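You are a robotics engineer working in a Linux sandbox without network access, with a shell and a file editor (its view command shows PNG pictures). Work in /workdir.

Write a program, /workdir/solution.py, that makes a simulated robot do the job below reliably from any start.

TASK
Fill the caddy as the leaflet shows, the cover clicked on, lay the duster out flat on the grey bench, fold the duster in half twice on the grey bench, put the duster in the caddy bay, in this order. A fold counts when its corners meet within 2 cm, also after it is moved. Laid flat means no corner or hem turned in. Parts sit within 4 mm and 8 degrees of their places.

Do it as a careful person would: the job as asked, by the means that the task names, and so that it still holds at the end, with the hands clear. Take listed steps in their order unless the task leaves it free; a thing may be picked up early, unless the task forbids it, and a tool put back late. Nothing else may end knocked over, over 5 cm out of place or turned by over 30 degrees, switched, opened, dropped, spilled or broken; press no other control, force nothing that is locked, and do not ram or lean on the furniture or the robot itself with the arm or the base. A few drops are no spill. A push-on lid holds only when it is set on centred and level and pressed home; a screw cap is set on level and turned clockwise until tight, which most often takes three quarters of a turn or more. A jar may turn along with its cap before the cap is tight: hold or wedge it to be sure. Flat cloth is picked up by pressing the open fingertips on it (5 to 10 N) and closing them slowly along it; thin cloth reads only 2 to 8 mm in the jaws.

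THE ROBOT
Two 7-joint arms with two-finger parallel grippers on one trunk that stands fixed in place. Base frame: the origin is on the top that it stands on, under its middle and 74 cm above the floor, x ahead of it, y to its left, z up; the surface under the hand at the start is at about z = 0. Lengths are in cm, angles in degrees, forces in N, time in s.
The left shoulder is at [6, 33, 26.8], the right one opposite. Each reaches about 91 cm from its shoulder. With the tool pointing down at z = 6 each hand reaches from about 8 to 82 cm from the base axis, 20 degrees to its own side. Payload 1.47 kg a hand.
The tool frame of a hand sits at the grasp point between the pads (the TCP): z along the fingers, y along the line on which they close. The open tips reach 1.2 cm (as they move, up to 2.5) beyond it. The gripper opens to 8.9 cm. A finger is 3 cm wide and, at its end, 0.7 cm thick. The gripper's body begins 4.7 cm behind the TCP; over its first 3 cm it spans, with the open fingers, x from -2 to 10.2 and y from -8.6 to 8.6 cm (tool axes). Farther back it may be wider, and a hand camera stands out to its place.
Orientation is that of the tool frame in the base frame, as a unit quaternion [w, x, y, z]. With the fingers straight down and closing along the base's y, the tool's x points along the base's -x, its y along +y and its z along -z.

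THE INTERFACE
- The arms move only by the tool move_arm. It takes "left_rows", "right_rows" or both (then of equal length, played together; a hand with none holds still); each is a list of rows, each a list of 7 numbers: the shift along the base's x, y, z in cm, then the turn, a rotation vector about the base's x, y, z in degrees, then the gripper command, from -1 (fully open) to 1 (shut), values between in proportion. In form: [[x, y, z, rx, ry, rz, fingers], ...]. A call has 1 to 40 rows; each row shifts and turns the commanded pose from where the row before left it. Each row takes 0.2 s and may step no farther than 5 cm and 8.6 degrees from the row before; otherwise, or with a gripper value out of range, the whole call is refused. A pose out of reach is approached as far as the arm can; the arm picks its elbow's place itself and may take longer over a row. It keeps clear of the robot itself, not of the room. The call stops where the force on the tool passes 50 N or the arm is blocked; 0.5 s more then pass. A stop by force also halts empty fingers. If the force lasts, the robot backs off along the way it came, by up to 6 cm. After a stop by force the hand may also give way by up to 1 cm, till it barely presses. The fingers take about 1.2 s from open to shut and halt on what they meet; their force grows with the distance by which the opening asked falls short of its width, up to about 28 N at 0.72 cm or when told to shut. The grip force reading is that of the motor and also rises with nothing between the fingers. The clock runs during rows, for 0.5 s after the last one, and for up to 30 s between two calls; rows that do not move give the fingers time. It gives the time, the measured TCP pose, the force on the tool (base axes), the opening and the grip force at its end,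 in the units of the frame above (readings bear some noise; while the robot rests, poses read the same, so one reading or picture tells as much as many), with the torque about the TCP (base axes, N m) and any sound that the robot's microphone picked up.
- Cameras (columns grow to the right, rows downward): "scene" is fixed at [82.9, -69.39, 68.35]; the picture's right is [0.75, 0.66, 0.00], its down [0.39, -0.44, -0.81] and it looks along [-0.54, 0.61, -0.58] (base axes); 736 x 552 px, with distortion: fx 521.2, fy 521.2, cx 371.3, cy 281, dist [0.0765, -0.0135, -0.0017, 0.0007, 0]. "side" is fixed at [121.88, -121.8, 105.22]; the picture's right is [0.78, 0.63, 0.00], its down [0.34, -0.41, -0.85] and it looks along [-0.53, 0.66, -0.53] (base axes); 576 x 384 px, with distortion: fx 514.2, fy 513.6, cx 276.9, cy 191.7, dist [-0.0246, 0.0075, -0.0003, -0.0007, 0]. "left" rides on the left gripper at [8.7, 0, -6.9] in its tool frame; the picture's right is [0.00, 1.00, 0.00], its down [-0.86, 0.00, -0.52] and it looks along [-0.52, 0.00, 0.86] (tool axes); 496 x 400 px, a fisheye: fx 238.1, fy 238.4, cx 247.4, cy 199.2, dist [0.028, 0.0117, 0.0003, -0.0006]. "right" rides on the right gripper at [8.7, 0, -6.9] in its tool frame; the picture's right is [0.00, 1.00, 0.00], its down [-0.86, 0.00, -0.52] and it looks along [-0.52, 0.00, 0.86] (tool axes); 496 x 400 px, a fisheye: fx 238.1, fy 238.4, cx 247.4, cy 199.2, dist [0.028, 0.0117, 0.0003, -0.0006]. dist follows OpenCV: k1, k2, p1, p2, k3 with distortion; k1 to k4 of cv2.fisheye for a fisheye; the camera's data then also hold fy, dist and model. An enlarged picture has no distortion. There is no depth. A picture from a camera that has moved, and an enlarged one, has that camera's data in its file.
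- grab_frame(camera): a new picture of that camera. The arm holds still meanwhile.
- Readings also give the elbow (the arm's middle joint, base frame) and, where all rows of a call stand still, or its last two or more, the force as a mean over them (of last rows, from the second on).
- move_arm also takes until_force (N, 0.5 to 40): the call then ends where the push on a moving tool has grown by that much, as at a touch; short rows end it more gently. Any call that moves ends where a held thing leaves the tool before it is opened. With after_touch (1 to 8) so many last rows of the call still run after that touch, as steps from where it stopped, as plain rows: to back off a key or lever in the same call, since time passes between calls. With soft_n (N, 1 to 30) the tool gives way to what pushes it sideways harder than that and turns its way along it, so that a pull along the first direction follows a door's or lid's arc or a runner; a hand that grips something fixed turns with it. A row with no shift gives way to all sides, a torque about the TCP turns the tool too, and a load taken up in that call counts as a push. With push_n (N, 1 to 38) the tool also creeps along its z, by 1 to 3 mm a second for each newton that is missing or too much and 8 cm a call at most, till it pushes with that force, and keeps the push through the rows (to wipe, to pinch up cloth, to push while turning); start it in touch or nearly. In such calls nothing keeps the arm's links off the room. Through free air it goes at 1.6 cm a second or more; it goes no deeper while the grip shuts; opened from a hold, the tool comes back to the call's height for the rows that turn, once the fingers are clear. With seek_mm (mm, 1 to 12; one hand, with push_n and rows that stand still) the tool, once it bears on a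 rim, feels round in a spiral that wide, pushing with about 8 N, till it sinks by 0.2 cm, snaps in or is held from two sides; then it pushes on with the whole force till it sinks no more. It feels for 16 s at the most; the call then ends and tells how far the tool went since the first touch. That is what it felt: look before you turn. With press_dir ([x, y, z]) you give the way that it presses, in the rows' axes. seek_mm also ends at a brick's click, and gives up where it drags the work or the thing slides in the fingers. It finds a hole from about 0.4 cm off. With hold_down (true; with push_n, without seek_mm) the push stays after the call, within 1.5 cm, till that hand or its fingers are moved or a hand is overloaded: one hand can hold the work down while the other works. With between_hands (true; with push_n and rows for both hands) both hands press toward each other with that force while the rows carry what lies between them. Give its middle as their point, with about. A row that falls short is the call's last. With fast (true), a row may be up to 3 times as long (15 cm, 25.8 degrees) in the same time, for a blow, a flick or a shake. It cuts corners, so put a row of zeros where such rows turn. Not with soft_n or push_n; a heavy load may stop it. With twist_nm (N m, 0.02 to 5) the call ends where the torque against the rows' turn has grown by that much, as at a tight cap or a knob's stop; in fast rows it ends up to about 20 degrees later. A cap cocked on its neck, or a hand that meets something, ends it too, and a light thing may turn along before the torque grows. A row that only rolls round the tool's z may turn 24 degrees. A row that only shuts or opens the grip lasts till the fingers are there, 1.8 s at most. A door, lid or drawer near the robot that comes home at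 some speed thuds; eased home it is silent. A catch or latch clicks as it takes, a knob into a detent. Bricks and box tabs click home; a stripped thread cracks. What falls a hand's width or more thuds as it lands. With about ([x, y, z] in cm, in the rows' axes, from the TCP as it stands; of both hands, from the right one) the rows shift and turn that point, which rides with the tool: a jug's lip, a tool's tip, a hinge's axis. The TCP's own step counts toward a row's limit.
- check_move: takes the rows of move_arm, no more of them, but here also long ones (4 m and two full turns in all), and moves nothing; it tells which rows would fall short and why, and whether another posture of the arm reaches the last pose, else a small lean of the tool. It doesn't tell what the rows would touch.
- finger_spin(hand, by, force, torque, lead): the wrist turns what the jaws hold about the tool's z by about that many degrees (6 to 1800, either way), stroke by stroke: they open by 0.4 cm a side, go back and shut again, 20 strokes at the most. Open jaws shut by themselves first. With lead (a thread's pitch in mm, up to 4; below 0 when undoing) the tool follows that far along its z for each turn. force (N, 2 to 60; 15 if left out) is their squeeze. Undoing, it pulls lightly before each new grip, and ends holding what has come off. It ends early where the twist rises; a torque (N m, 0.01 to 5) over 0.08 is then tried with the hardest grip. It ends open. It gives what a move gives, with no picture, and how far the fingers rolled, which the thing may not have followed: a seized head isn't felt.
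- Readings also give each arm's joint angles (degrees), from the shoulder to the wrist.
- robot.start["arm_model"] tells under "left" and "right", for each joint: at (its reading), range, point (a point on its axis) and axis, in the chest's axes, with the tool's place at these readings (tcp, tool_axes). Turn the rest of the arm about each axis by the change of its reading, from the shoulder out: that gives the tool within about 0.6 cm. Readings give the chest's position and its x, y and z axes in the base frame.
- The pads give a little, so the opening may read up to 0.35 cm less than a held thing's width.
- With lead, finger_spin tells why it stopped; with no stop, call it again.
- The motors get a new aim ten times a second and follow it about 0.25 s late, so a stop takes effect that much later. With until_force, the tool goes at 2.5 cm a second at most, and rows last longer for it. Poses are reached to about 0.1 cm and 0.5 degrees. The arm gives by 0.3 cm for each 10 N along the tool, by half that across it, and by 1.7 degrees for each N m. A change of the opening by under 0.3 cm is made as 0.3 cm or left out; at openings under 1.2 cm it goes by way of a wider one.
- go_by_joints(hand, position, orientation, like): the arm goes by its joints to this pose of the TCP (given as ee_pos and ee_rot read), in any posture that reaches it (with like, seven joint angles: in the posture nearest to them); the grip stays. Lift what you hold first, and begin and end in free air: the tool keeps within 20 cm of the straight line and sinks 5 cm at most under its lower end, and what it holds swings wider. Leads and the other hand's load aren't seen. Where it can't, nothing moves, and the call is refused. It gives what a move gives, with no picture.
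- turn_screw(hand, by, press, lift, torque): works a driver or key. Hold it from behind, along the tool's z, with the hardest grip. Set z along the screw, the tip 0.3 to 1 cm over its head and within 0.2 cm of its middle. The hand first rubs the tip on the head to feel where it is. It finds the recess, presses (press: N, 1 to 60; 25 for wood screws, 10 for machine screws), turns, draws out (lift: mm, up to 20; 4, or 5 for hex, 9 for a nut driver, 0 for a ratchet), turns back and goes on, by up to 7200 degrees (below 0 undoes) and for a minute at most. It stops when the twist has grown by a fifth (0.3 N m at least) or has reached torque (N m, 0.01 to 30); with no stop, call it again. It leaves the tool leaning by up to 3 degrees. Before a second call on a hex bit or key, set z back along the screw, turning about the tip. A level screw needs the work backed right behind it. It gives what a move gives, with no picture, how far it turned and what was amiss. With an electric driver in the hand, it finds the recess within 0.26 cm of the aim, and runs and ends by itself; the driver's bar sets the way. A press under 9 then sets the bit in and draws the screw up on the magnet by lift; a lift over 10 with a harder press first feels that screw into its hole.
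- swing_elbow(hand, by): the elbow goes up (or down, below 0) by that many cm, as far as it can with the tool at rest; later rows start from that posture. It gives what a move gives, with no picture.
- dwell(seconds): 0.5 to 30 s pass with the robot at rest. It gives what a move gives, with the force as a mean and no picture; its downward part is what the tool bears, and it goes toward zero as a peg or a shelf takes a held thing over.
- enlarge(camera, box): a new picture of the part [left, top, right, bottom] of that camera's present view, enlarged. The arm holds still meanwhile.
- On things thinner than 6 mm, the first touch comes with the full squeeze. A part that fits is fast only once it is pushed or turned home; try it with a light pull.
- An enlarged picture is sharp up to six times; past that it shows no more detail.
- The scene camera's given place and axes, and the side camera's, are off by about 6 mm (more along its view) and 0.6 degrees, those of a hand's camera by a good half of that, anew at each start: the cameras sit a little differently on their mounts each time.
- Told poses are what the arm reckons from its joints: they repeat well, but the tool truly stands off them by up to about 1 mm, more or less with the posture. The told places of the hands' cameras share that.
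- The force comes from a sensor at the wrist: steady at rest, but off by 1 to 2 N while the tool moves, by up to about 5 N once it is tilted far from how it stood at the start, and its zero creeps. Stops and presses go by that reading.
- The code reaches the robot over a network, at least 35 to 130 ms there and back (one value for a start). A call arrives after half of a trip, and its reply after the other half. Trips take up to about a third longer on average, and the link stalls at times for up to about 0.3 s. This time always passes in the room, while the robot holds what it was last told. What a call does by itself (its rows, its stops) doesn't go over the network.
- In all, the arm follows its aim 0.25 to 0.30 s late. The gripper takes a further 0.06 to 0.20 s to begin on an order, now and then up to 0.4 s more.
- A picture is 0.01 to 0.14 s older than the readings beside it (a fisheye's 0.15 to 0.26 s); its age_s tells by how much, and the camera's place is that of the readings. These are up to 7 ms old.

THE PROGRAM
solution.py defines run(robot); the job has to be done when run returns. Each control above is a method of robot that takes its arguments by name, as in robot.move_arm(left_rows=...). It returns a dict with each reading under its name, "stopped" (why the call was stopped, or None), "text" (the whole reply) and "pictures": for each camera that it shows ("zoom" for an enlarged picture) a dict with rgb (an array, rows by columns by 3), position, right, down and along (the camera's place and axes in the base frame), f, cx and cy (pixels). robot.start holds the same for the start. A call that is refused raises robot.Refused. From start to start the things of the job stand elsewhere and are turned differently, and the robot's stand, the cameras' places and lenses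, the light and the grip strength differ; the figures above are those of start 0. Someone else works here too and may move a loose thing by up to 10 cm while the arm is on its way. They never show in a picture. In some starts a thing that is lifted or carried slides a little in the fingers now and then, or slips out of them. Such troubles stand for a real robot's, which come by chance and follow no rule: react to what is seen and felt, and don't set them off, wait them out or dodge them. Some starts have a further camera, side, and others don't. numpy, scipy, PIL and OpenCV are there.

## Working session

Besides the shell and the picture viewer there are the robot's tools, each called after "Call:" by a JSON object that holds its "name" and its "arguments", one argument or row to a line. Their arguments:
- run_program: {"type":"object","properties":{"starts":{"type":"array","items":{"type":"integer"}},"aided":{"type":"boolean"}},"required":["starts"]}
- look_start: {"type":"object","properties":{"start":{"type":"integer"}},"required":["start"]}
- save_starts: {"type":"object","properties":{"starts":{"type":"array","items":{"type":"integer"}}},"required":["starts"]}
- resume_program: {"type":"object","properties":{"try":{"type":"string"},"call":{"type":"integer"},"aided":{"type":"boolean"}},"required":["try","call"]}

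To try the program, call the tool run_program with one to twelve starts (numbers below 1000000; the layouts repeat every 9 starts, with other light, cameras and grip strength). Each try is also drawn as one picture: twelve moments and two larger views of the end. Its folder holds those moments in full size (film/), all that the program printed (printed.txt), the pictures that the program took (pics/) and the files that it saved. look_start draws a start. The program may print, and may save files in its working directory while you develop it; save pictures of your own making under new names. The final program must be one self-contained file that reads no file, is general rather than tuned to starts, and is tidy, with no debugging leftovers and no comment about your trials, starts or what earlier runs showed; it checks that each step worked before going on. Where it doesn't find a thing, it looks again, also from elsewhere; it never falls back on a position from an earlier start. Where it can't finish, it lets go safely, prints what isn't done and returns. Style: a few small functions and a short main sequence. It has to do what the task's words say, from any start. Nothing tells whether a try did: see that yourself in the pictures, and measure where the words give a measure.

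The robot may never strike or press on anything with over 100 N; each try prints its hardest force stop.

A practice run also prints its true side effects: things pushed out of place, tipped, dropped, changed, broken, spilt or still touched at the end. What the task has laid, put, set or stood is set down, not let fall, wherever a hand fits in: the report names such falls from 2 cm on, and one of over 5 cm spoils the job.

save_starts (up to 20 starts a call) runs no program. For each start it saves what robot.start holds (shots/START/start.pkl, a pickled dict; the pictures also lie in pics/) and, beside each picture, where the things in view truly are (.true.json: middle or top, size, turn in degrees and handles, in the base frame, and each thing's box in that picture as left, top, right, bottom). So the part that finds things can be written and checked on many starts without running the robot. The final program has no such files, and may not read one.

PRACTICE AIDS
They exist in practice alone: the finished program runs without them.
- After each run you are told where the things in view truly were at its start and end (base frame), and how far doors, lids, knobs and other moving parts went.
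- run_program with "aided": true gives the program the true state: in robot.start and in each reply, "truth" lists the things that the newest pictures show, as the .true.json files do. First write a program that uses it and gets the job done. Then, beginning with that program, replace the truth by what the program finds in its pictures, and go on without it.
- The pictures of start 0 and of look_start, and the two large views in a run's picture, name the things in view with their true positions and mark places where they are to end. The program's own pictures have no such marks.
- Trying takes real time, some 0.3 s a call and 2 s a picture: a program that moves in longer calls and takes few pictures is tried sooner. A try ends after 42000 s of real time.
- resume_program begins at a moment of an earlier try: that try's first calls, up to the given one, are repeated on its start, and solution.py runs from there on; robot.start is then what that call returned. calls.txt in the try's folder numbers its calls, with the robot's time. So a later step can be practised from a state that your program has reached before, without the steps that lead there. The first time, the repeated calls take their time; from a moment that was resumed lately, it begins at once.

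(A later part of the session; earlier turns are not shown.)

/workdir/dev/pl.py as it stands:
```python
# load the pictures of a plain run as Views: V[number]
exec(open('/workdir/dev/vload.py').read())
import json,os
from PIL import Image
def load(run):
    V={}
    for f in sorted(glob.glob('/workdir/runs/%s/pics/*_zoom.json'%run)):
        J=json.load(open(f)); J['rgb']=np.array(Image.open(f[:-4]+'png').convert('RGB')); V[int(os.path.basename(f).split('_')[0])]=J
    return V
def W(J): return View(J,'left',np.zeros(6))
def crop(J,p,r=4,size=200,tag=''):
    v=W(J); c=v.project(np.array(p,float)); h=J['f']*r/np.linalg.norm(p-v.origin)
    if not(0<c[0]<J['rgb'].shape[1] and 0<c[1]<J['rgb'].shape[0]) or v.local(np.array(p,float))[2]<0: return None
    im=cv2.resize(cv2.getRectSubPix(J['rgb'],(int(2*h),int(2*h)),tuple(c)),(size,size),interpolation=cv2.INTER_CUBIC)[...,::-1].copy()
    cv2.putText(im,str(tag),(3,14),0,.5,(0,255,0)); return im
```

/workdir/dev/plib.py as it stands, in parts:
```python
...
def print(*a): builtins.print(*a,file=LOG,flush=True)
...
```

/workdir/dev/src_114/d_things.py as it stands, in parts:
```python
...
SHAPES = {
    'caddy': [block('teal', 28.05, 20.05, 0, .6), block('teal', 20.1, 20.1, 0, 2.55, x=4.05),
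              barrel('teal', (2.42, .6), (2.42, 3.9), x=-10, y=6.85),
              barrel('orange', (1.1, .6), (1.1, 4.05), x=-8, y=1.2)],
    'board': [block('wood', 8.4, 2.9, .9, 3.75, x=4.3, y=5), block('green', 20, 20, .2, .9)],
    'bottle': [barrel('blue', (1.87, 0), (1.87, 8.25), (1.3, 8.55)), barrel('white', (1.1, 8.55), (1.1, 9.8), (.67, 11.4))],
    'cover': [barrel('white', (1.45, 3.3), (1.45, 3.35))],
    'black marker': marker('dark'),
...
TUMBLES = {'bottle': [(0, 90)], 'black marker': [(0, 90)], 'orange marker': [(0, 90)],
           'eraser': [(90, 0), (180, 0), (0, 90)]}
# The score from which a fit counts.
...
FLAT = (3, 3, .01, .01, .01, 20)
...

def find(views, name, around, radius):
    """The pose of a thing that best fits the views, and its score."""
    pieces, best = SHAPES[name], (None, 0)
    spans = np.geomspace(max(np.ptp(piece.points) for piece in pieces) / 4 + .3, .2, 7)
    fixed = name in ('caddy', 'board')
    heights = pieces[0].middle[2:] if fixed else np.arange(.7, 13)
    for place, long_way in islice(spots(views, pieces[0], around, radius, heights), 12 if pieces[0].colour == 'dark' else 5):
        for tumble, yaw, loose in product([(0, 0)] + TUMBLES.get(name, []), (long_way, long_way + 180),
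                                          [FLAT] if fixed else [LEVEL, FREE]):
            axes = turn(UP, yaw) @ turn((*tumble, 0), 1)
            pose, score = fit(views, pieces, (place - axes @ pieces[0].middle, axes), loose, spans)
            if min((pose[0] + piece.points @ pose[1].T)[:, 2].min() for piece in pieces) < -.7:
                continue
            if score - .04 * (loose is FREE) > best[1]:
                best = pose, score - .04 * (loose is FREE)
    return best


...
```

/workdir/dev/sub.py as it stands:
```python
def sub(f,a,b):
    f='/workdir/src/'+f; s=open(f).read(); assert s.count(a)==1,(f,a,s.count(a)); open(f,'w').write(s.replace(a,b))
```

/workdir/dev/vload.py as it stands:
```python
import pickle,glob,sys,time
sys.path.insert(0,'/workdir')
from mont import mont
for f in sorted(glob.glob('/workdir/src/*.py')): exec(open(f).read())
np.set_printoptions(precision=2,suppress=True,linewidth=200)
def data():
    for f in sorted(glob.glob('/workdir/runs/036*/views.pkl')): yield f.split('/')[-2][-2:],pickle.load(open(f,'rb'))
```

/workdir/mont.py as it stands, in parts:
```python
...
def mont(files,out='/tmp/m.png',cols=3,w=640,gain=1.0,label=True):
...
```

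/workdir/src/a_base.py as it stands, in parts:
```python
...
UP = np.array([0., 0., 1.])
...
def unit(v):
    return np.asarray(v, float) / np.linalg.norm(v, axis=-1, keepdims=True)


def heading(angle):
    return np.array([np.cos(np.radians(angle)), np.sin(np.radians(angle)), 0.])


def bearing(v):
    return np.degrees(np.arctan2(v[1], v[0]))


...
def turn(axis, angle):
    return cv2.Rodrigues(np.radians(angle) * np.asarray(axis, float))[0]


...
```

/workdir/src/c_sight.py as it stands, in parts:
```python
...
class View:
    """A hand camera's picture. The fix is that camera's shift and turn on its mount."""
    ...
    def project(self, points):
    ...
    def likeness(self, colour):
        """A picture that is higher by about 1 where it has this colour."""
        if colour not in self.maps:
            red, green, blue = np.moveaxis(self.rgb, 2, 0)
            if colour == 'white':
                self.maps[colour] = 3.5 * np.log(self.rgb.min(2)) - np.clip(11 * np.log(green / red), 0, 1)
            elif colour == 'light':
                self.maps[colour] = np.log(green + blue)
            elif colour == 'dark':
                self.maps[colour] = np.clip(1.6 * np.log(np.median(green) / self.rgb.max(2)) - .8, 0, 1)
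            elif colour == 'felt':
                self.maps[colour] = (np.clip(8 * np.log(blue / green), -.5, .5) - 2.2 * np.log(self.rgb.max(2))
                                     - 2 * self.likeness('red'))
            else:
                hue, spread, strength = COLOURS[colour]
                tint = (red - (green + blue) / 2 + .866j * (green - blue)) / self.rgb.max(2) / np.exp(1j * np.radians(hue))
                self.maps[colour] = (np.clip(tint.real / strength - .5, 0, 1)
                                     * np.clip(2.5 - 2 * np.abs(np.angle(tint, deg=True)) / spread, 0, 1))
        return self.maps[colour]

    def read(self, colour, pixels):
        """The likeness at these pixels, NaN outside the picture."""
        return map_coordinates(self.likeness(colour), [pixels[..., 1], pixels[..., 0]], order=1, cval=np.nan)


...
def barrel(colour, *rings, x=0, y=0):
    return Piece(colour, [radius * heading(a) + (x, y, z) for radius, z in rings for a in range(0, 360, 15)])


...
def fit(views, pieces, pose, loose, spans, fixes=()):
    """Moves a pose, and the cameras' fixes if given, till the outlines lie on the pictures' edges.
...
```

Call:
{"name": "run_program", "arguments": {
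  "starts": [0,1,2,4,5,6,7,8,9,10],
  "aided": true
}}

```text
start 0: the program ran to its end; ended at 240 s after 128 calls; force stops 0; side effects: none; picture: runs/117_start0/film.png
truly, at the start (base frame, cm): pump bottle middle [33.5, -36.5, 6.6], turned 111.0 degrees; slim black marker middle [29.2, -25.3, 6.9], turned 111.0 degrees; slim orange marker middle [31.2, -30.4, 6.9], turned 111.0 degrees; red eraser middle [39.7, -24.6, 2.5], turned 111.0 degrees; pump cover middle [43.2, -33.9, 2.6], turned 111.0 degrees; duster middle [27.4, 2.8, 2.0], its own corners [[36.1, 7.5, 0.3], [35.7, -2.5, 0.4], [17.6, -3.1, 0.3], [26.1, 14.9, 0.6]], 29% lying open; grey bench top [12.6, -2.0, 0.0], turned -90.0 degrees; caddy bay top [37.6, 39.0, 0.6], turned 90.0 degrees; cleaning caddy middle [37.6, 35.0, 2.0], turned 90.0 degrees; small parts board middle [36.4, -30.1, 1.9], turned 111.0 degrees
truly, at the end (base frame, cm): pump bottle middle [30.6, 25.1, 6.3], turned 115.0 degrees; slim black marker middle [29.2, -25.3, 6.9], turned 111.0 degrees; slim orange marker middle [31.2, -30.4, 6.9], turned 111.0 degrees; red eraser middle [39.7, -24.6, 2.5], turned 111.0 degrees; pump cover middle [45.2, 1.3, 1.7], turned 100.0 degrees; duster middle [27.4, 2.8, 2.0], its own corners [[36.1, 7.5, 0.3], [35.7, -2.5, 0.4], [17.6, -3.1, 0.3], [26.1, 14.9, 0.6]], 29% lying open; grey bench top [12.6, -2.0, 0.0], turned -90.0 degrees; caddy bay top [37.5, 39.0, 0.6], turned 90.0 degrees; cleaning caddy middle [37.5, 35.0, 2.0], turned 90.0 degrees
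[{'name': 'pump cover', 'centre': [45.2, 1.3, 1.7], 'size': [2.9, 2.9, 3.4], 'yaw': 100.0, 'tilt': 0, 'foot_top_z': [0.0, 3.4]}]

start 1: the program ran to its end; ended at 258 s after 134 calls; force stops 0; side effects: none; picture: runs/117_start1/film.png
truly, at the start (base frame, cm): pump bottle middle [30.6, -30.1, 6.6], turned 98.0 degrees; slim black marker middle [28.9, -18.2, 6.9], turned 98.0 degrees; slim orange marker middle [29.7, -23.7, 6.9], turned 98.0 degrees; red eraser middle [39.3, -19.8, 2.5], turned 98.0 degrees; pump cover middle [40.6, -29.8, 2.6], turned 98.0 degrees; duster middle [27.4, 2.8, 2.0], its own corners [[36.1, 7.5, 0.3], [35.7, -2.5, 0.4], [17.6, -3.1, 0.3], [26.1, 14.9, 0.6]], 29% lying open; grey bench top [12.6, -2.0, 0.0], turned -90.0 degrees; caddy bay top [37.6, 39.0, 0.6], turned 90.0 degrees; small parts board middle [34.8, -24.5, 1.9], turned 98.0 degrees; cleaning caddy middle [37.6, 35.0, 2.0], turned 90.0 degrees
truly, at the end (base frame, cm): pump bottle middle [30.8, 24.9, 6.3], turned 93.0 degrees; slim black marker middle [28.9, -18.2, 6.9], turned 98.0 degrees; slim orange marker middle [29.7, -23.7, 6.9], turned 98.0 degrees; red eraser middle [39.3, -19.8, 2.5], turned 98.0 degrees; pump cover middle [30.9, 19.0, 1.7], turned 73.0 degrees; duster middle [27.4, 2.8, 2.0], its own corners [[36.1, 7.5, 0.3], [35.7, -2.5, 0.4], [17.6, -3.1, 0.3], [26.1, 14.9, 0.6]], 29% lying open; grey bench top [12.6, -2.0, 0.0], turned -90.0 degrees; caddy bay top [37.6, 39.0, 0.6], turned 90.0 degrees; cleaning caddy middle [37.6, 35.0, 2.0], turned 90.0 degrees
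[{'name': 'pump cover', 'centre': [30.9, 19.0, 1.7], 'size': [2.9, 2.9, 3.4], 'yaw': 73.0, 'tilt': 0, 'foot_top_z': [0.0, 3.4]}]

start 2: the program ran to its end; ended at 215 s after 105 calls; force stops 0; side effects: none; picture: runs/117_start2/film.png
truly, at the start (base frame, cm): pump bottle middle [6.8, -17.0, 6.6], turned 52.0 degrees; slim black marker middle [14.2, -7.5, 6.9], turned 52.0 degrees; slim orange marker middle [10.8, -11.9, 6.9], turned 52.0 degrees; red eraser middle [20.2, -16.1, 2.5], turned 52.0 degrees; pump cover middle [14.0, -23.9, 2.6], turned 52.0 degrees; duster middle [28.4, 10.9, 2.0], its own corners [[37.9, 8.1, 0.3], [30.5, 1.3, 0.4], [17.4, 13.6, 0.3], [36.1, 20.4, 0.6]], 29% lying open; grey bench top [14.6, 18.0, 0.0], turned -135.0 degrees; caddy bay top [61.2, 29.3, 0.6], turned 45.0 degrees; cleaning caddy middle [58.4, 26.5, 2.0], turned 45.0 degrees; small parts board middle [13.8, -16.1, 1.9], turned 52.0 degrees
truly, at the end (base frame, cm): pump bottle middle [46.5, 24.4, 6.3], turned 46.0 degrees; slim black marker middle [14.2, -7.5, 6.9], turned 52.0 degrees; slim orange marker middle [10.8, -11.9, 6.9], turned 52.0 degrees; red eraser middle [20.2, -16.1, 2.5], turned 52.0 degrees; pump cover middle [35.2, 13.9, 1.5], turned 119.0 degrees; duster middle [28.4, 10.9, 2.0], its own corners [[38.0, 8.0, 0.3], [30.5, 1.3, 0.4], [17.4, 13.6, 0.3], [36.1, 20.3, 0.6]], 29% lying open; grey bench top [14.6, 18.0, 0.0], turned -135.0 degrees; caddy bay top [61.2, 29.4, 0.6], turned 45.0 degrees; cleaning caddy middle [58.4, 26.5, 2.0], turned 45.0 degrees
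[{'name': 'pump cover', 'centre': [35.2, 13.9, 1.5], 'size': [2.9, 2.9, 3.4], 'yaw': 119.0, 'tilt': 90, 'foot_top_z': [-0.4, 3.3]}]

start 4: the program ran to its end; ended at 262 s after 131 calls; force stops 0; side effects: none; picture: runs/117_start4/film.png
truly, at the start (base frame, cm): pump bottle middle [30.5, -35.4, 6.6], turned 86.0 degrees; slim black marker middle [31.3, -23.5, 6.9], turned 86.0 degrees; slim orange marker middle [30.9, -28.9, 6.9], turned 86.0 degrees; red eraser middle [41.1, -27.1, 2.5], turned 86.0 degrees; pump cover middle [40.4, -37.1, 2.6], turned 86.0 degrees; duster middle [27.4, 2.8, 2.0], its own corners [[36.1, 7.5, 0.3], [35.7, -2.5, 0.4], [17.6, -3.1, 0.3], [26.1, 14.9, 0.6]], 29% lying open; grey bench top [12.6, -2.0, 0.0], turned -90.0 degrees; caddy bay top [37.6, 39.0, 0.6], turned 90.0 degrees; small parts board middle [35.8, -30.8, 1.9], turned 86.0 degrees; cleaning caddy middle [37.6, 35.0, 2.0], turned 90.0 degrees
truly, at the end (base frame, cm): pump bottle middle [30.5, 25.2, 6.3], turned 98.0 degrees; slim black marker middle [31.3, -23.5, 6.9], turned 86.0 degrees; slim orange marker middle [30.9, -28.9, 6.9], turned 86.0 degrees; red eraser middle [41.1, -27.1, 2.5], turned 86.0 degrees; pump cover middle [37.3, 11.8, 1.5], turned 165.0 degrees; duster middle [27.4, 2.8, 2.0], its own corners [[36.4, 7.5, 0.3], [35.7, -2.6, 0.4], [17.6, -3.1, 0.3], [26.1, 14.9, 0.6]], 29% lying open; grey bench top [12.6, -2.0, 0.0], turned -90.0 degrees; caddy bay top [37.5, 39.1, 0.6], turned 89.0 degrees; cleaning caddy middle [37.4, 35.1, 2.0], turned 89.0 degrees
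[{'name': 'pump cover', 'centre': [37.3, 11.8, 1.5], 'size': [2.9, 2.9, 3.4], 'yaw': 165.0, 'tilt': 90, 'foot_top_z': [-0.4, 3.3]}]

start 5: the program ran to its end; ended at 247 s after 124 calls; force stops 0; side effects: cc lid on the floor; picture: runs/117_start5/film.png
truly, at the start (base frame, cm): pump bottle middle [32.1, -33.4, 6.6], turned 84.0 degrees; slim black marker middle [33.4, -21.5, 6.9], turned 84.0 degrees; slim orange marker middle [32.8, -26.9, 6.9], turned 84.0 degrees; red eraser middle [43.0, -25.5, 2.5], turned 84.0 degrees; pump cover middle [41.9, -35.4, 2.6], turned 84.0 degrees; duster middle [27.4, 2.8, 2.0], its own corners [[36.1, 7.5, 0.3], [35.7, -2.5, 0.4], [17.6, -3.1, 0.3], [26.1, 14.9, 0.6]], 29% lying open; grey bench top [12.6, -2.0, 0.0], turned -90.0 degrees; caddy bay top [37.6, 39.0, 0.6], turned 90.0 degrees; small parts board middle [37.6, -29.0, 1.9], turned 84.0 degrees; cleaning caddy middle [37.6, 35.0, 2.0], turned 90.0 degrees
truly, at the end (base frame, cm): 
[]

start 6: the program ran to its end; ended at 301 s after 155 calls; force stops 0; side effects: none; picture: runs/117_start6/film.png
truly, at the start (base frame, cm): pump bottle middle [31.4, -32.9, 6.6], turned 83.0 degrees; slim black marker middle [32.9, -21.0, 6.9], turned 83.0 degrees; slim orange marker middle [32.2, -26.5, 6.9], turned 83.0 degrees; red eraser middle [42.5, -25.3, 2.5], turned 83.0 degrees; pump cover middle [41.2, -35.2, 2.6], turned 83.0 degrees; duster middle [27.4, 2.8, 2.0], its own corners [[36.1, 7.5, 0.3], [35.7, -2.5, 0.4], [17.6, -3.1, 0.3], [26.1, 14.9, 0.6]], 29% lying open; grey bench top [12.6, -2.0, 0.0], turned -90.0 degrees; caddy bay top [37.6, 39.0, 0.6], turned 90.0 degrees; small parts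 board middle [37.0, -28.6, 1.9], turned 83.0 degrees; cleaning caddy middle [37.6, 35.0, 2.0], turned 90.0 degrees
truly, at the end (base frame, cm): pump bottle middle [30.7, 25.1, 6.3], turned 83.0 degrees; slim black marker middle [32.9, -21.0, 6.9], turned 83.0 degrees; slim orange marker middle [32.2, -26.5, 6.9], turned 83.0 degrees; red eraser middle [42.5, -25.3, 2.5], turned 83.0 degrees; pump cover middle [34.3, -14.9, 1.5], turned 30.0 degrees; duster middle [27.4, 2.8, 2.0], its own corners [[36.1, 7.5, 0.3], [35.7, -2.5, 0.4], [17.6, -3.1, 0.3], [26.1, 14.9, 0.6]], 29% lying open; grey bench top [12.6, -2.0, 0.0], turned -90.0 degrees; caddy bay top [37.6, 39.0, 0.6], turned 90.0 degrees; small parts board middle [37.0, -28.6, 1.9], turned 83.0 degrees
Setback (drop): the cover is not in the fingers
[{'name': 'pump cover', 'centre': [34.3, -14.9, 1.5], 'size': [2.9, 2.9, 3.4], 'yaw': 30.0, 'tilt': 90, 'foot_top_z': [-0.6, 3.5]}]

start 7: the program ran to its end; ended at 226 s after 123 calls; force stops 0; side effects: cc lid on the floor; picture: runs/117_start7/film.png
truly, at the start (base frame, cm): pump bottle middle [32.2, -34.4, 6.6], turned 109.0 degrees; slim black marker middle [28.4, -23.0, 6.9], turned 109.0 degrees; slim orange marker middle [30.2, -28.2, 6.9], turned 109.0 degrees; red eraser middle [38.8, -22.7, 2.5], turned 109.0 degrees; pump cover middle [42.0, -32.2, 2.6], turned 109.0 degrees; duster middle [27.4, 2.8, 2.0], its own corners [[36.1, 7.5, 0.3], [35.7, -2.5, 0.4], [17.6, -3.1, 0.3], [26.1, 14.9, 0.6]], 29% lying open; grey bench top [12.6, -2.0, 0.0], turned -90.0 degrees; caddy bay top [37.6, 39.0, 0.6], turned 90.0 degrees; small parts board middle [35.4, -28.1, 1.9], turned 109.0 degrees; cleaning caddy middle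 [37.6, 35.0, 2.0], turned 90.0 degrees
truly, at the end (base frame, cm): 
[]

start 8: the program ran to its end; ended at 286 s after 147 calls; force stops 0; side effects: none; picture: runs/117_start8/film.png
truly, at the start (base frame, cm): pump bottle middle [30.0, -21.3, 6.6], turned 84.0 degrees; slim black marker middle [31.3, -9.4, 6.9], turned 84.0 degrees; slim orange marker middle [30.7, -14.8, 6.9], turned 84.0 degrees; red eraser middle [40.9, -13.5, 2.5], turned 84.0 degrees; pump cover middle [39.8, -23.4, 2.6], turned 84.0 degrees; duster middle [27.4, 12.8, 2.0], its own corners [[36.1, 17.5, 0.3], [35.7, 7.5, 0.4], [17.7, 6.9, 0.3], [26.1, 24.9, 0.6]], 29% lying open; grey bench top [12.6, 8.0, 0.0], turned -90.0 degrees; caddy bay top [37.6, 49.0, 0.6], turned 90.0 degrees; small parts board middle [35.5, -16.9, 1.9], turned 84.0 degrees; cleaning caddy middle [37.6, 45.0, 2.0], turned 90.0 degrees
truly, at the end (base frame, cm): pump bottle middle [30.7, 35.1, 6.3], turned -139.0 degrees; slim black marker middle [31.3, -9.4, 6.9], turned 84.0 degrees; slim orange marker middle [30.7, -14.8, 6.9], turned 84.0 degrees; red eraser middle [40.9, -13.5, 2.5], turned 84.0 degrees; pump cover middle [46.9, 14.3, 1.5], turned 167.0 degrees; duster middle [27.4, 12.8, 2.0], its own corners [[36.1, 17.5, 0.3], [35.7, 7.5, 0.4], [17.7, 6.9, 0.3], [26.1, 24.9, 0.6]], 29% lying open; grey bench top [12.6, 8.0, 0.0], turned -90.0 degrees; caddy bay top [37.5, 49.0, 0.6], turned 90.0 degrees
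Setback (bottle): it slipped out of the fingers
[{'name': 'pump cover', 'centre': [46.9, 14.3, 1.5], 'size': [2.9, 2.9, 3.4], 'yaw': 167.0, 'tilt': 90, 'foot_top_z': [-0.4, 3.3]}]

start 9: the program ran to its end; ended at 249 s after 123 calls; force stops 0; side effects: none; picture: runs/117_start9/film.png
truly, at the start (base frame, cm): pump bottle middle [33.5, -36.5, 6.6], turned 111.0 degrees; slim black marker middle [29.2, -25.3, 6.9], turned 111.0 degrees; slim orange marker middle [31.2, -30.4, 6.9], turned 111.0 degrees; red eraser middle [39.7, -24.6, 2.5], turned 111.0 degrees; pump cover middle [43.2, -33.9, 2.6], turned 111.0 degrees; duster middle [27.4, 2.8, 2.0], its own corners [[36.1, 7.5, 0.3], [35.7, -2.5, 0.4], [17.6, -3.1, 0.3], [26.1, 14.9, 0.6]], 29% lying open; grey bench top [12.6, -2.0, 0.0], turned -90.0 degrees; caddy bay top [37.6, 39.0, 0.6], turned 90.0 degrees; small parts board middle [36.4, -30.1, 1.9], turned 111.0 degrees; cleaning caddy middle [37.6, 35.0, 2.0], turned 90.0 degrees
truly, at the end (base frame, cm): pump bottle middle [30.6, 25.1, 6.3], turned 115.0 degrees; slim black marker middle [29.2, -25.3, 6.9], turned 111.0 degrees; slim orange marker middle [31.2, -30.4, 6.9], turned 111.0 degrees; red eraser middle [39.7, -25.3, 2.5], turned 109.0 degrees; pump cover middle [38.1, -11.7, 1.5], turned 156.0 degrees; duster middle [27.4, 2.8, 2.0], its own corners [[36.1, 7.5, 0.3], [35.7, -2.5, 0.4], [17.6, -3.1, 0.3], [26.1, 14.9, 0.6]], 29% lying open; grey bench top [12.6, -2.0, 0.0], turned -90.0 degrees; caddy bay top [37.5, 39.0, 0.6], turned 90.0 degrees; small parts board middle [36.4, -30.1, 1.9], turned 111.0 degrees
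[{'name': 'pump cover', 'centre': [38.1, -11.7, 1.5], 'size': [2.9, 2.9, 3.4], 'yaw': 156.0, 'tilt': 90, 'foot_top_z': [-0.4, 3.3]}]

start 10: the program ran to its end; ended at 240 s after 123 calls; force stops 0; side effects: none; picture: runs/117_start10/film.png
truly, at the start (base frame, cm): pump bottle middle [30.6, -30.1, 6.6], turned 98.0 degrees; slim black marker middle [28.9, -18.2, 6.9], turned 98.0 degrees; slim orange marker middle [29.7, -23.7, 6.9], turned 98.0 degrees; red eraser middle [39.3, -19.8, 2.5], turned 98.0 degrees; pump cover middle [40.6, -29.8, 2.6], turned 98.0 degrees; duster middle [27.4, 2.8, 2.0], its own corners [[36.1, 7.5, 0.3], [35.7, -2.5, 0.4], [17.6, -3.1, 0.3], [26.1, 14.9, 0.6]], 29% lying open; grey bench top [12.6, -2.0, 0.0], turned -90.0 degrees; caddy bay top [37.6, 39.0, 0.6], turned 90.0 degrees; small parts board middle [34.8, -24.5, 1.9], turned 98.0 degrees; cleaning caddy middle [37.6, 35.0, 2.0], turned 90.0 degrees
truly, at the end (base frame, cm): pump bottle middle [30.6, 25.1, 6.3], turned 94.0 degrees; slim black marker middle [28.9, -18.2, 6.9], turned 98.0 degrees; slim orange marker middle [29.7, -23.7, 6.9], turned 98.0 degrees; red eraser middle [39.3, -19.8, 2.5], turned 98.0 degrees; pump cover middle [34.9, -9.1, 1.7], turned -70.0 degrees; duster middle [27.4, 2.8, 2.0], its own corners [[36.1, 7.5, 0.3], [35.7, -2.5, 0.4], [17.6, -3.1, 0.3], [26.1, 14.9, 0.6]], 29% lying open; grey bench top [12.6, -2.0, 0.0], turned -90.0 degrees; caddy bay top [37.5, 39.0, 0.6], turned 90.0 degrees; small parts board middle [34.8, -24.5, 1.9], turned 98.0 degrees
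[{'name': 'pump cover', 'centre': [34.9, -9.1, 1.7], 'size': [2.9, 2.9, 3.4], 'yaw': -70.0, 'tilt': 180, 'foot_top_z': [0.0, 3.4]}]
```

```bash
cd /workdir; cat > /tmp/a.py <<'E'
exec(open('/workdir/dev/pl.py').read())
ims=[]
for s in (2,4,6,8,9):
    D=pickle.load(open('/workdir/runs/117_start%d/views.pkl'%s,'rb'))
    T=eval(open('/workdir/runs/117_start%d/printed.txt'%s).read().strip().split('\n')[-1])[0]
    for v in D[-8:]:
        i=crop(v['pic'],T['centre'],size=160,tag=s); ims.append(i if i is not None else np.zeros((160,160,3),np.uint8))
mont(ims,cols=8,w=160)
E
python3 /tmp/a.py; grep -h DROPPED runs/117*/log.txt
```

```text
[169 #91] DROPPED cover 0.35 [ 38.73 -13.3   18.1 ]
[175 #91] DROPPED cover 0.8 [32.59 14.17 18.12]
[165 #88] DROPPED cover 0.2 [ 38.54 -18.82  18.14]
[177 #82] DROPPED cover 0.8 [41.41 15.33 18.18]
[176 #88] DROPPED cover 0.9 [31.55 18.96 18.08]
[181 #90] DROPPED cover 0.3 [ 38.54 -17.36  18.15]
[213 #110] DROPPED cover 0.3 [ 35.1  -17.26  18.11]
[165 #88] DROPPED cover 0.2 [ 39.76 -20.74  18.22]
[230 #116] DROPPED cover 0.3 [42.82 -7.54 18.1 ]
[183 #92] DROPPED cover 0.35 [ 38.82 -13.16  18.09]
```

View /tmp/m.png

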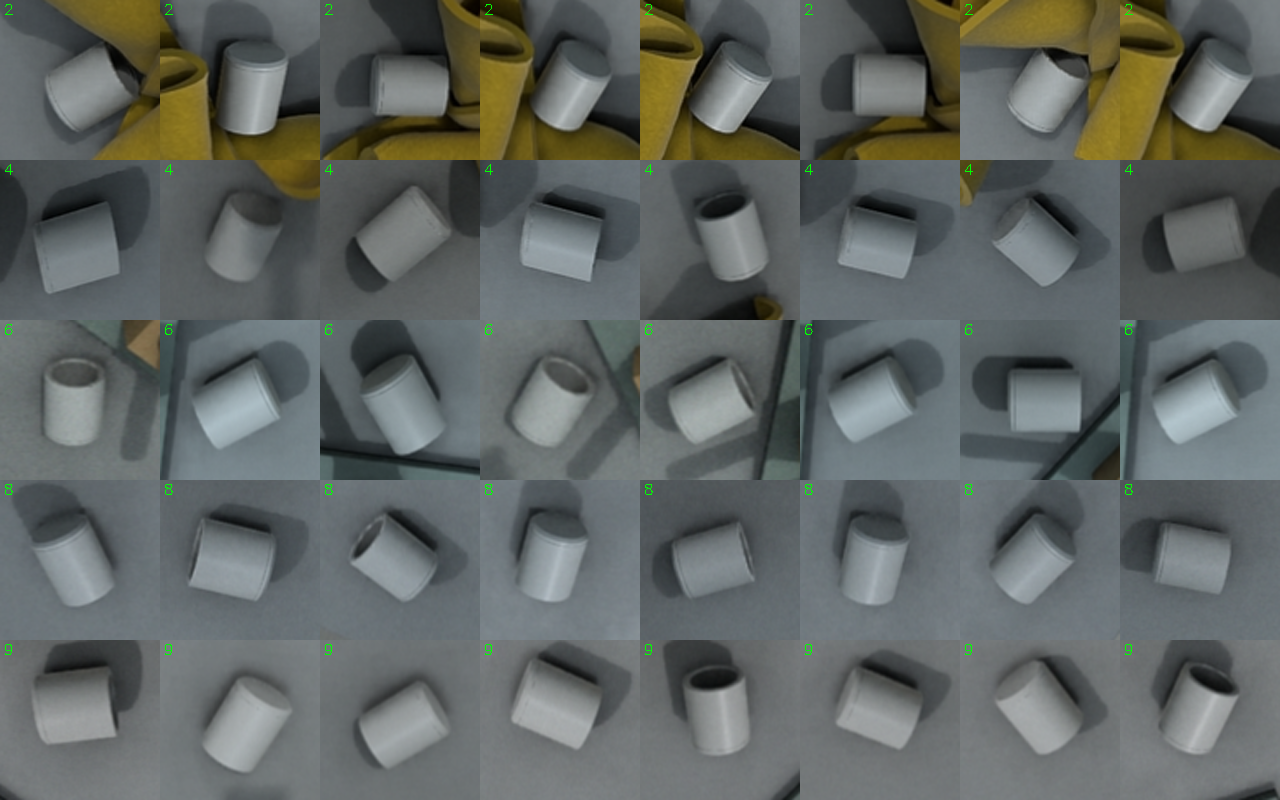

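```bash
cd /workdir && python3 - <<'E'
exec(open('dev/sub.py').read())
sub('c_sight.py',"""            elif colour == 'light':""","""            elif colour == 'white or hollow':
                self.maps[colour] = cv2.morphologyEx(self.likeness('white'), cv2.MORPH_CLOSE, np.ones((25, 25)))
            elif colour == 'light':""")
sub('d_things.py',"'cover': [barrel('white', (1.45, 3.3), (1.45, 3.35))],","'cover': [barrel('white or hollow', (1.45, 0), (1.45, 3.35))],")
sub('d_things.py',"""           'eraser': [(90, 0), (180, 0), (0, 90)]}""","""           'eraser': [(90, 0), (180, 0), (0, 90)], 'cover': [(0, 90), (78, 45), (78, -45)]}""")
sub('d_things.py','''def find(views''','''def aspect(name, axes):
    """What stands out of a thing that is turned so. A standing cover's sides look as grey as the bench."""
    if name != 'cover':
        return SHAPES[name]
    return [barrel('white', (1.45, 3.3 * (axes[2, 2] > .7)), (1.45, .05 + 3.3 * (axes[2, 2] > -.7)))]


def find(views''')
sub('d_things.py',"""            pose, score = fit(views, pieces, (place - axes @ pieces[0].middle, axes), loose, spans)
""","""            shown = aspect(name, axes)
            pose, score = fit(views, shown, (place - axes @ shown[0].middle, axes), loose, spans)
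""")
E
cat > dev/cov.py <<'E'
exec(open('/workdir/dev/pl.py').read())
from multiprocessing import Pool
def cases():
    for s in (0,1,2,4,5,6,7,8,9,10):
        D=pickle.load(open('/workdir/runs/117_start%d/views.pkl'%s,'rb'))
        T=eval(open('/workdir/runs/117_start%d/printed.txt'%s).read().strip().split('\n')[-1])
        for k in range(-10,0,2): yield s,[View(v['pic'],v['hand'],v['fix']) for v in (D[k],D[k+1])],T[0] if T else dict(centre=[99,99,0],tilt=-1)
    V=load('116_start284'); fx=[np.zeros(6),np.zeros(6)]
    vs=[View(V[k],0,fx[i//3]) for i,k in enumerate((26,29,31,38,42,45))]
    fit(vs,SHAPES['caddy'],(np.array([37.6,35,0]),turn(UP,90)),FLAT,[1.5,1,.6,.3,.2,.15],fx)
    for a,b in ((124,130),(142,148),(152,155),(235,239),(243,247),(113,120)):
        yield 284,[View(V[k],0,fx[int(V[k]['rgb'][...,2].mean()/V[k]['rgb'][...,0].mean()>(V[26]['rgb'][...,2].mean()/V[26]['rgb'][...,0].mean()))]*0) for k in (a,b)],dict(centre=[37.1,-15.2,1.7],tilt=180)
    for f,g in product(fx,fx): yield 999,[View(V[152],0,f),View(V[155],0,g)],dict(centre=[37.1,-15.2,1.7],tilt=180)
C=list(cases())
def aim(v):
    J=v.picture; ray=v.axes.T@np.array([(J['rgb'].shape[1]/2-J['cx'])/J['f'],(J['rgb'].shape[0]/2-J['cy'])/J['f'],1]); return v.origin+ray*(3-v.origin[2])/ray[2]
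def one(i):
    s,vs,T=C[i]; pl=np.mean([aim(v) for v in vs],0); t=time.time(); pose,sc=find(vs,'cover',pl,17)
    if pose is None: return s,'none'
    c=pose[0]+1.7*pose[1][:,2]; e=np.linalg.norm(c-T['centre'])
    return '%d t%d'%(s,T['tilt']),'%.2f e%.1f t%.0f%s'%(sc,e,np.degrees(np.arccos(np.clip(pose[1][2,2],-1,1))),' z%.0f'%c[2] if e>1 else '')
if __name__=='__main__':
    t=time.time(); last=None
    for s,r in Pool(8).map(one,range(len(C))):
        if s!=last: print('\n',s,end=': '); last=s
        print(r,end=' | ')
    print(time.time()-t)
E
OMP_NUM_THREADS=1 python3 dev/cov.py; nproc
```

```text
 0 t0: 0.94 e0.1 t0 | 0.53 e19.5 t29 z10 | 0.95 e0.3 t0 | 0.95 e0.1 t0 | 0.96 e0.1 t0 | 
 1 t0: 0.93 e0.1 t0 | 0.98 e0.1 t0 | 0.95 e0.3 t0 | 0.98 e0.0 t0 | 0.95 e0.2 t0 | 
 2 t90: 0.93 e0.1 t90 | 0.85 e0.2 t90 | 0.93 e0.1 t90 | 0.93 e0.1 t90 | 0.85 e17.3 t14 z8 | 
 4 t90: 0.85 e17.0 t16 z8 | 0.82 e0.1 t90 | 0.92 e0.3 t90 | 0.53 e22.9 t0 z2 | 0.70 e16.7 t0 z7 | 
 5 t-1: 0.44 e114.5 t90 z3 | 0.52 e103.3 t27 z11 | 0.45 e113.4 t90 z3 | 0.49 e112.8 t90 z1 | 0.46 e109.9 t90 z8 | 
 6 t90: 0.65 e1.1 t77 z2 | 0.78 e0.3 t90 | 0.82 e0.3 t90 | 0.71 e0.3 t90 | 0.84 e0.2 t90 | 
 7 t-1: 0.48 e110.7 t0 z7 | 0.47 e115.9 t90 z10 | 0.45 e113.2 t90 z2 | 0.49 e112.8 t90 z1 | 0.47 e109.8 t90 z8 | 
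 8 t90: 0.87 e0.1 t90 | 0.79 e0.1 t90 | 0.43 e17.3 t0 z8 | 0.73 e0.1 t90 | 0.78 e0.1 t90 | 
 9 t90: 0.76 e0.1 t90 | 0.78 e0.1 t90 | 0.83 e0.1 t90 | 0.39 e19.5 t90 z3 | 0.74 e0.0 t90 | 
 10 t180: 0.84 e0.2 t0 | 0.61 e4.6 t0 z6 | 0.91 e0.3 t0 | 0.85 e0.2 t0 | 0.89 e0.1 t0 | 
 284 t180: 0.74 e0.6 t0 | 0.51 e6.5 t0 z8 | 0.82 e41.9 t0 z9 | 0.62 e1.7 t0 z3 | 0.81 e41.2 t17 z9 | 0.65 e42.6 t90 z1 | 
 999 t180: 0.85 e41.6 t35 z8 | 0.46 e44.9 t90 z4 | 0.85 e41.8 t36 z9 | 0.57 e39.5 t90 z3 | 20.261030435562134
2
```

```bash
cd /workdir && python3 - <<'E'
exec(open('dev/sub.py').read())
sub('d_things.py',"if min((pose[0] + piece.points @ pose[1].T)[:, 2].min() for piece in pieces) < -.7:","if not -.7 < min((pose[0] + piece.points @ pose[1].T)[:, 2].min() for piece in pieces) < 4.6:")
E
cat > /tmp/b.py <<'E'
__name__='x'; exec(open('/workdir/dev/cov.py').read())
F=[]
for s,vs,T in C:
    if s in (5,7,999): continue
    pose,sc=find(vs,'cover',np.mean([aim(v) for v in vs],0),17)
    if sc>.66: F.append((s,vs,T,pose))
pickle.dump([(s,[(v.picture,v.hand,v.fix) for v in vs],T,pose) for s,vs,T,pose in F],open('/tmp/F.pkl','wb'))
E
cat > /tmp/c.py <<'E'
exec(open('/workdir/dev/pl.py').read())
R=[]
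for s,vs,T,pose in pickle.load(open('/tmp/F.pkl','rb')):
  for v in vs:
    v=View(*v); p,axes=fit([v],aspect('cover',pose[1]),pose,FLAT,[.4,.2])[0]
    f=unit(v.origin-p)@axes[:,2]
    if abs(f)<.15: continue
    ring=np.array([heading(a) for a in range(0,360,10)])@axes.T
    sh=v.read('light',v.project(p+3.35*(f>0)*axes[:,2]+np.arange(0,1.5,.1)[:,None,None]*ring))
    R.append((s,T['tilt'],round(bearing(axes[:,2]*np.sign(f))/45)*45%360*(T['tilt']==90),round(abs(f),2),round(np.percentile(sh[10:].max(0)-sh[:9].mean(0),35),2)))
last=None
for r in sorted(R):
    if r[:3]!=last: print('\n',r[:3],end=': '); last=r[:3]
    print('f%.2f %.2f'%r[3:],end=' | ')
E
python3 /tmp/b.py; python3 /tmp/c.py
```

```text
 (0, 0, 0): f0.82 0.00 | f0.85 -0.00 | f0.86 -0.00 | f0.89 -0.00 | f0.89 -0.00 | f0.89 -0.00 | f0.89 -0.00 | f0.93 0.00 | 
 (1, 0, 0): f0.81 -0.01 | f0.81 -0.01 | f0.88 -0.01 | f0.89 -0.01 | f0.89 -0.01 | f0.89 -0.01 | f0.89 -0.00 | f0.89 -0.00 | f0.94 -0.01 | f0.96 -0.01 | 
 (2, 90, 45): f0.37 -0.04 | f0.37 -0.04 | f0.37 -0.02 | f0.49 -0.03 | f0.63 -0.02 | 
 (2, 90, 225): f0.34 0.24 | f0.43 0.40 | 
 (4, 90, 270): f0.57 0.11 | 
 (6, 90, 135): f0.17 -0.07 | f0.27 0.03 | f0.28 0.00 | f0.29 -0.01 | 
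 (6, 90, 315): f0.19 0.07 | f0.52 0.19 | f0.53 0.18 | 
 (8, 90, 90): f0.31 -0.00 | f0.34 -0.02 | f0.49 0.02 | 
 (8, 90, 270): f0.21 0.11 | f0.40 0.28 | 
 (9, 90, 45): f0.40 0.70 | f0.43 0.68 | 
 (9, 90, 225): f0.17 -0.03 | f0.38 -0.04 | f0.39 -0.02 | f0.41 -0.02 | 
 (10, 180, 0): f0.83 1.11 | f0.85 0.78 | f0.85 0.79 | f0.89 1.08 | f0.89 1.10 | f0.89 1.10 | f0.89 1.10 | f0.92 1.10 | 
 (284, 180, 0): f0.78 1.13 | f0.85 1.04 | 
```

```bash
cd /workdir && sed -i 's/p,axes=fit(\[v\].*/p,axes=pose/; s/abs(f)<.15/abs(f)<.3/' /tmp/c.py && python3 /tmp/c.py | cut -c1-110; sed -i 's/,35),2/,20),2/' /tmp/c.py; python3 /tmp/c.py | cut -c1-110
```

```text
 (0, 0, 0): f0.82 0.00 | f0.85 -0.00 | f0.86 -0.00 | f0.89 -0.00 | f0.89 -0.00 | f0.89 -0.00 | f0.89 -0.00 | f
 (1, 0, 0): f0.81 -0.01 | f0.81 -0.01 | f0.88 -0.01 | f0.89 -0.01 | f0.89 -0.01 | f0.89 -0.01 | f0.89 -0.00 | 
 (2, 90, 45): f0.36 -0.04 | f0.36 -0.02 | f0.37 -0.04 | f0.49 -0.03 | f0.63 -0.02 | 
 (2, 90, 225): f0.35 0.36 | f0.44 0.37 | 
 (4, 90, 270): f0.57 0.10 | 
 (6, 90, 315): f0.51 0.20 | f0.53 0.18 | 
 (8, 90, 90): f0.31 0.01 | f0.33 -0.02 | f0.49 0.02 | 
 (8, 90, 270): f0.40 0.28 | 
 (9, 90, 45): f0.40 0.66 | f0.43 0.65 | 
 (9, 90, 225): f0.37 -0.05 | f0.39 -0.02 | f0.41 -0.02 | 
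 (10, 180, 0): f0.83 1.08 | f0.85 0.78 | f0.85 0.79 | f0.89 1.06 | f0.89 1.10 | f0.89 1.10 | f0.89 1.10 | f0.9
 (284, 180, 0): f0.78 1.11 | f0.84 0.47 | 

 (0, 0, 0): f0.82 -0.00 | f0.85 -0.00 | f0.86 -0.01 | f0.89 -0.01 | f0.89 -0.00 | f0.89 -0.00 | f0.89 -0.00 | 
 (1, 0, 0): f0.81 -0.02 | f0.81 -0.01 | f0.88 -0.01 | f0.89 -0.01 | f0.89 -0.01 | f0.89 -0.01 | f0.89 -0.01 | 
 (2, 90, 45): f0.36 -0.08 | f0.36 -0.06 | f0.37 -0.07 | f0.49 -0.07 | f0.63 -0.08 | 
 (2, 90, 225): f0.35 0.18 | f0.44 0.09 | 
 (4, 90, 270): f0.57 0.05 | 
 (6, 90, 315): f0.51 0.16 | f0.53 0.14 | 
 (8, 90, 90): f0.31 -0.06 | f0.33 -0.08 | f0.49 -0.07 | 
 (8, 90, 270): f0.40 0.24 | 
 (9, 90, 45): f0.40 0.48 | f0.43 0.52 | 
 (9, 90, 225): f0.37 -0.07 | f0.39 -0.07 | f0.41 -0.07 | 
 (10, 180, 0): f0.83 1.01 | f0.85 0.75 | f0.85 0.76 | f0.89 1.02 | f0.89 1.05 | f0.89 1.08 | f0.89 1.09 | f0.9
 (284, 180, 0): f0.78 1.06 | f0.84 0.14 | 
```

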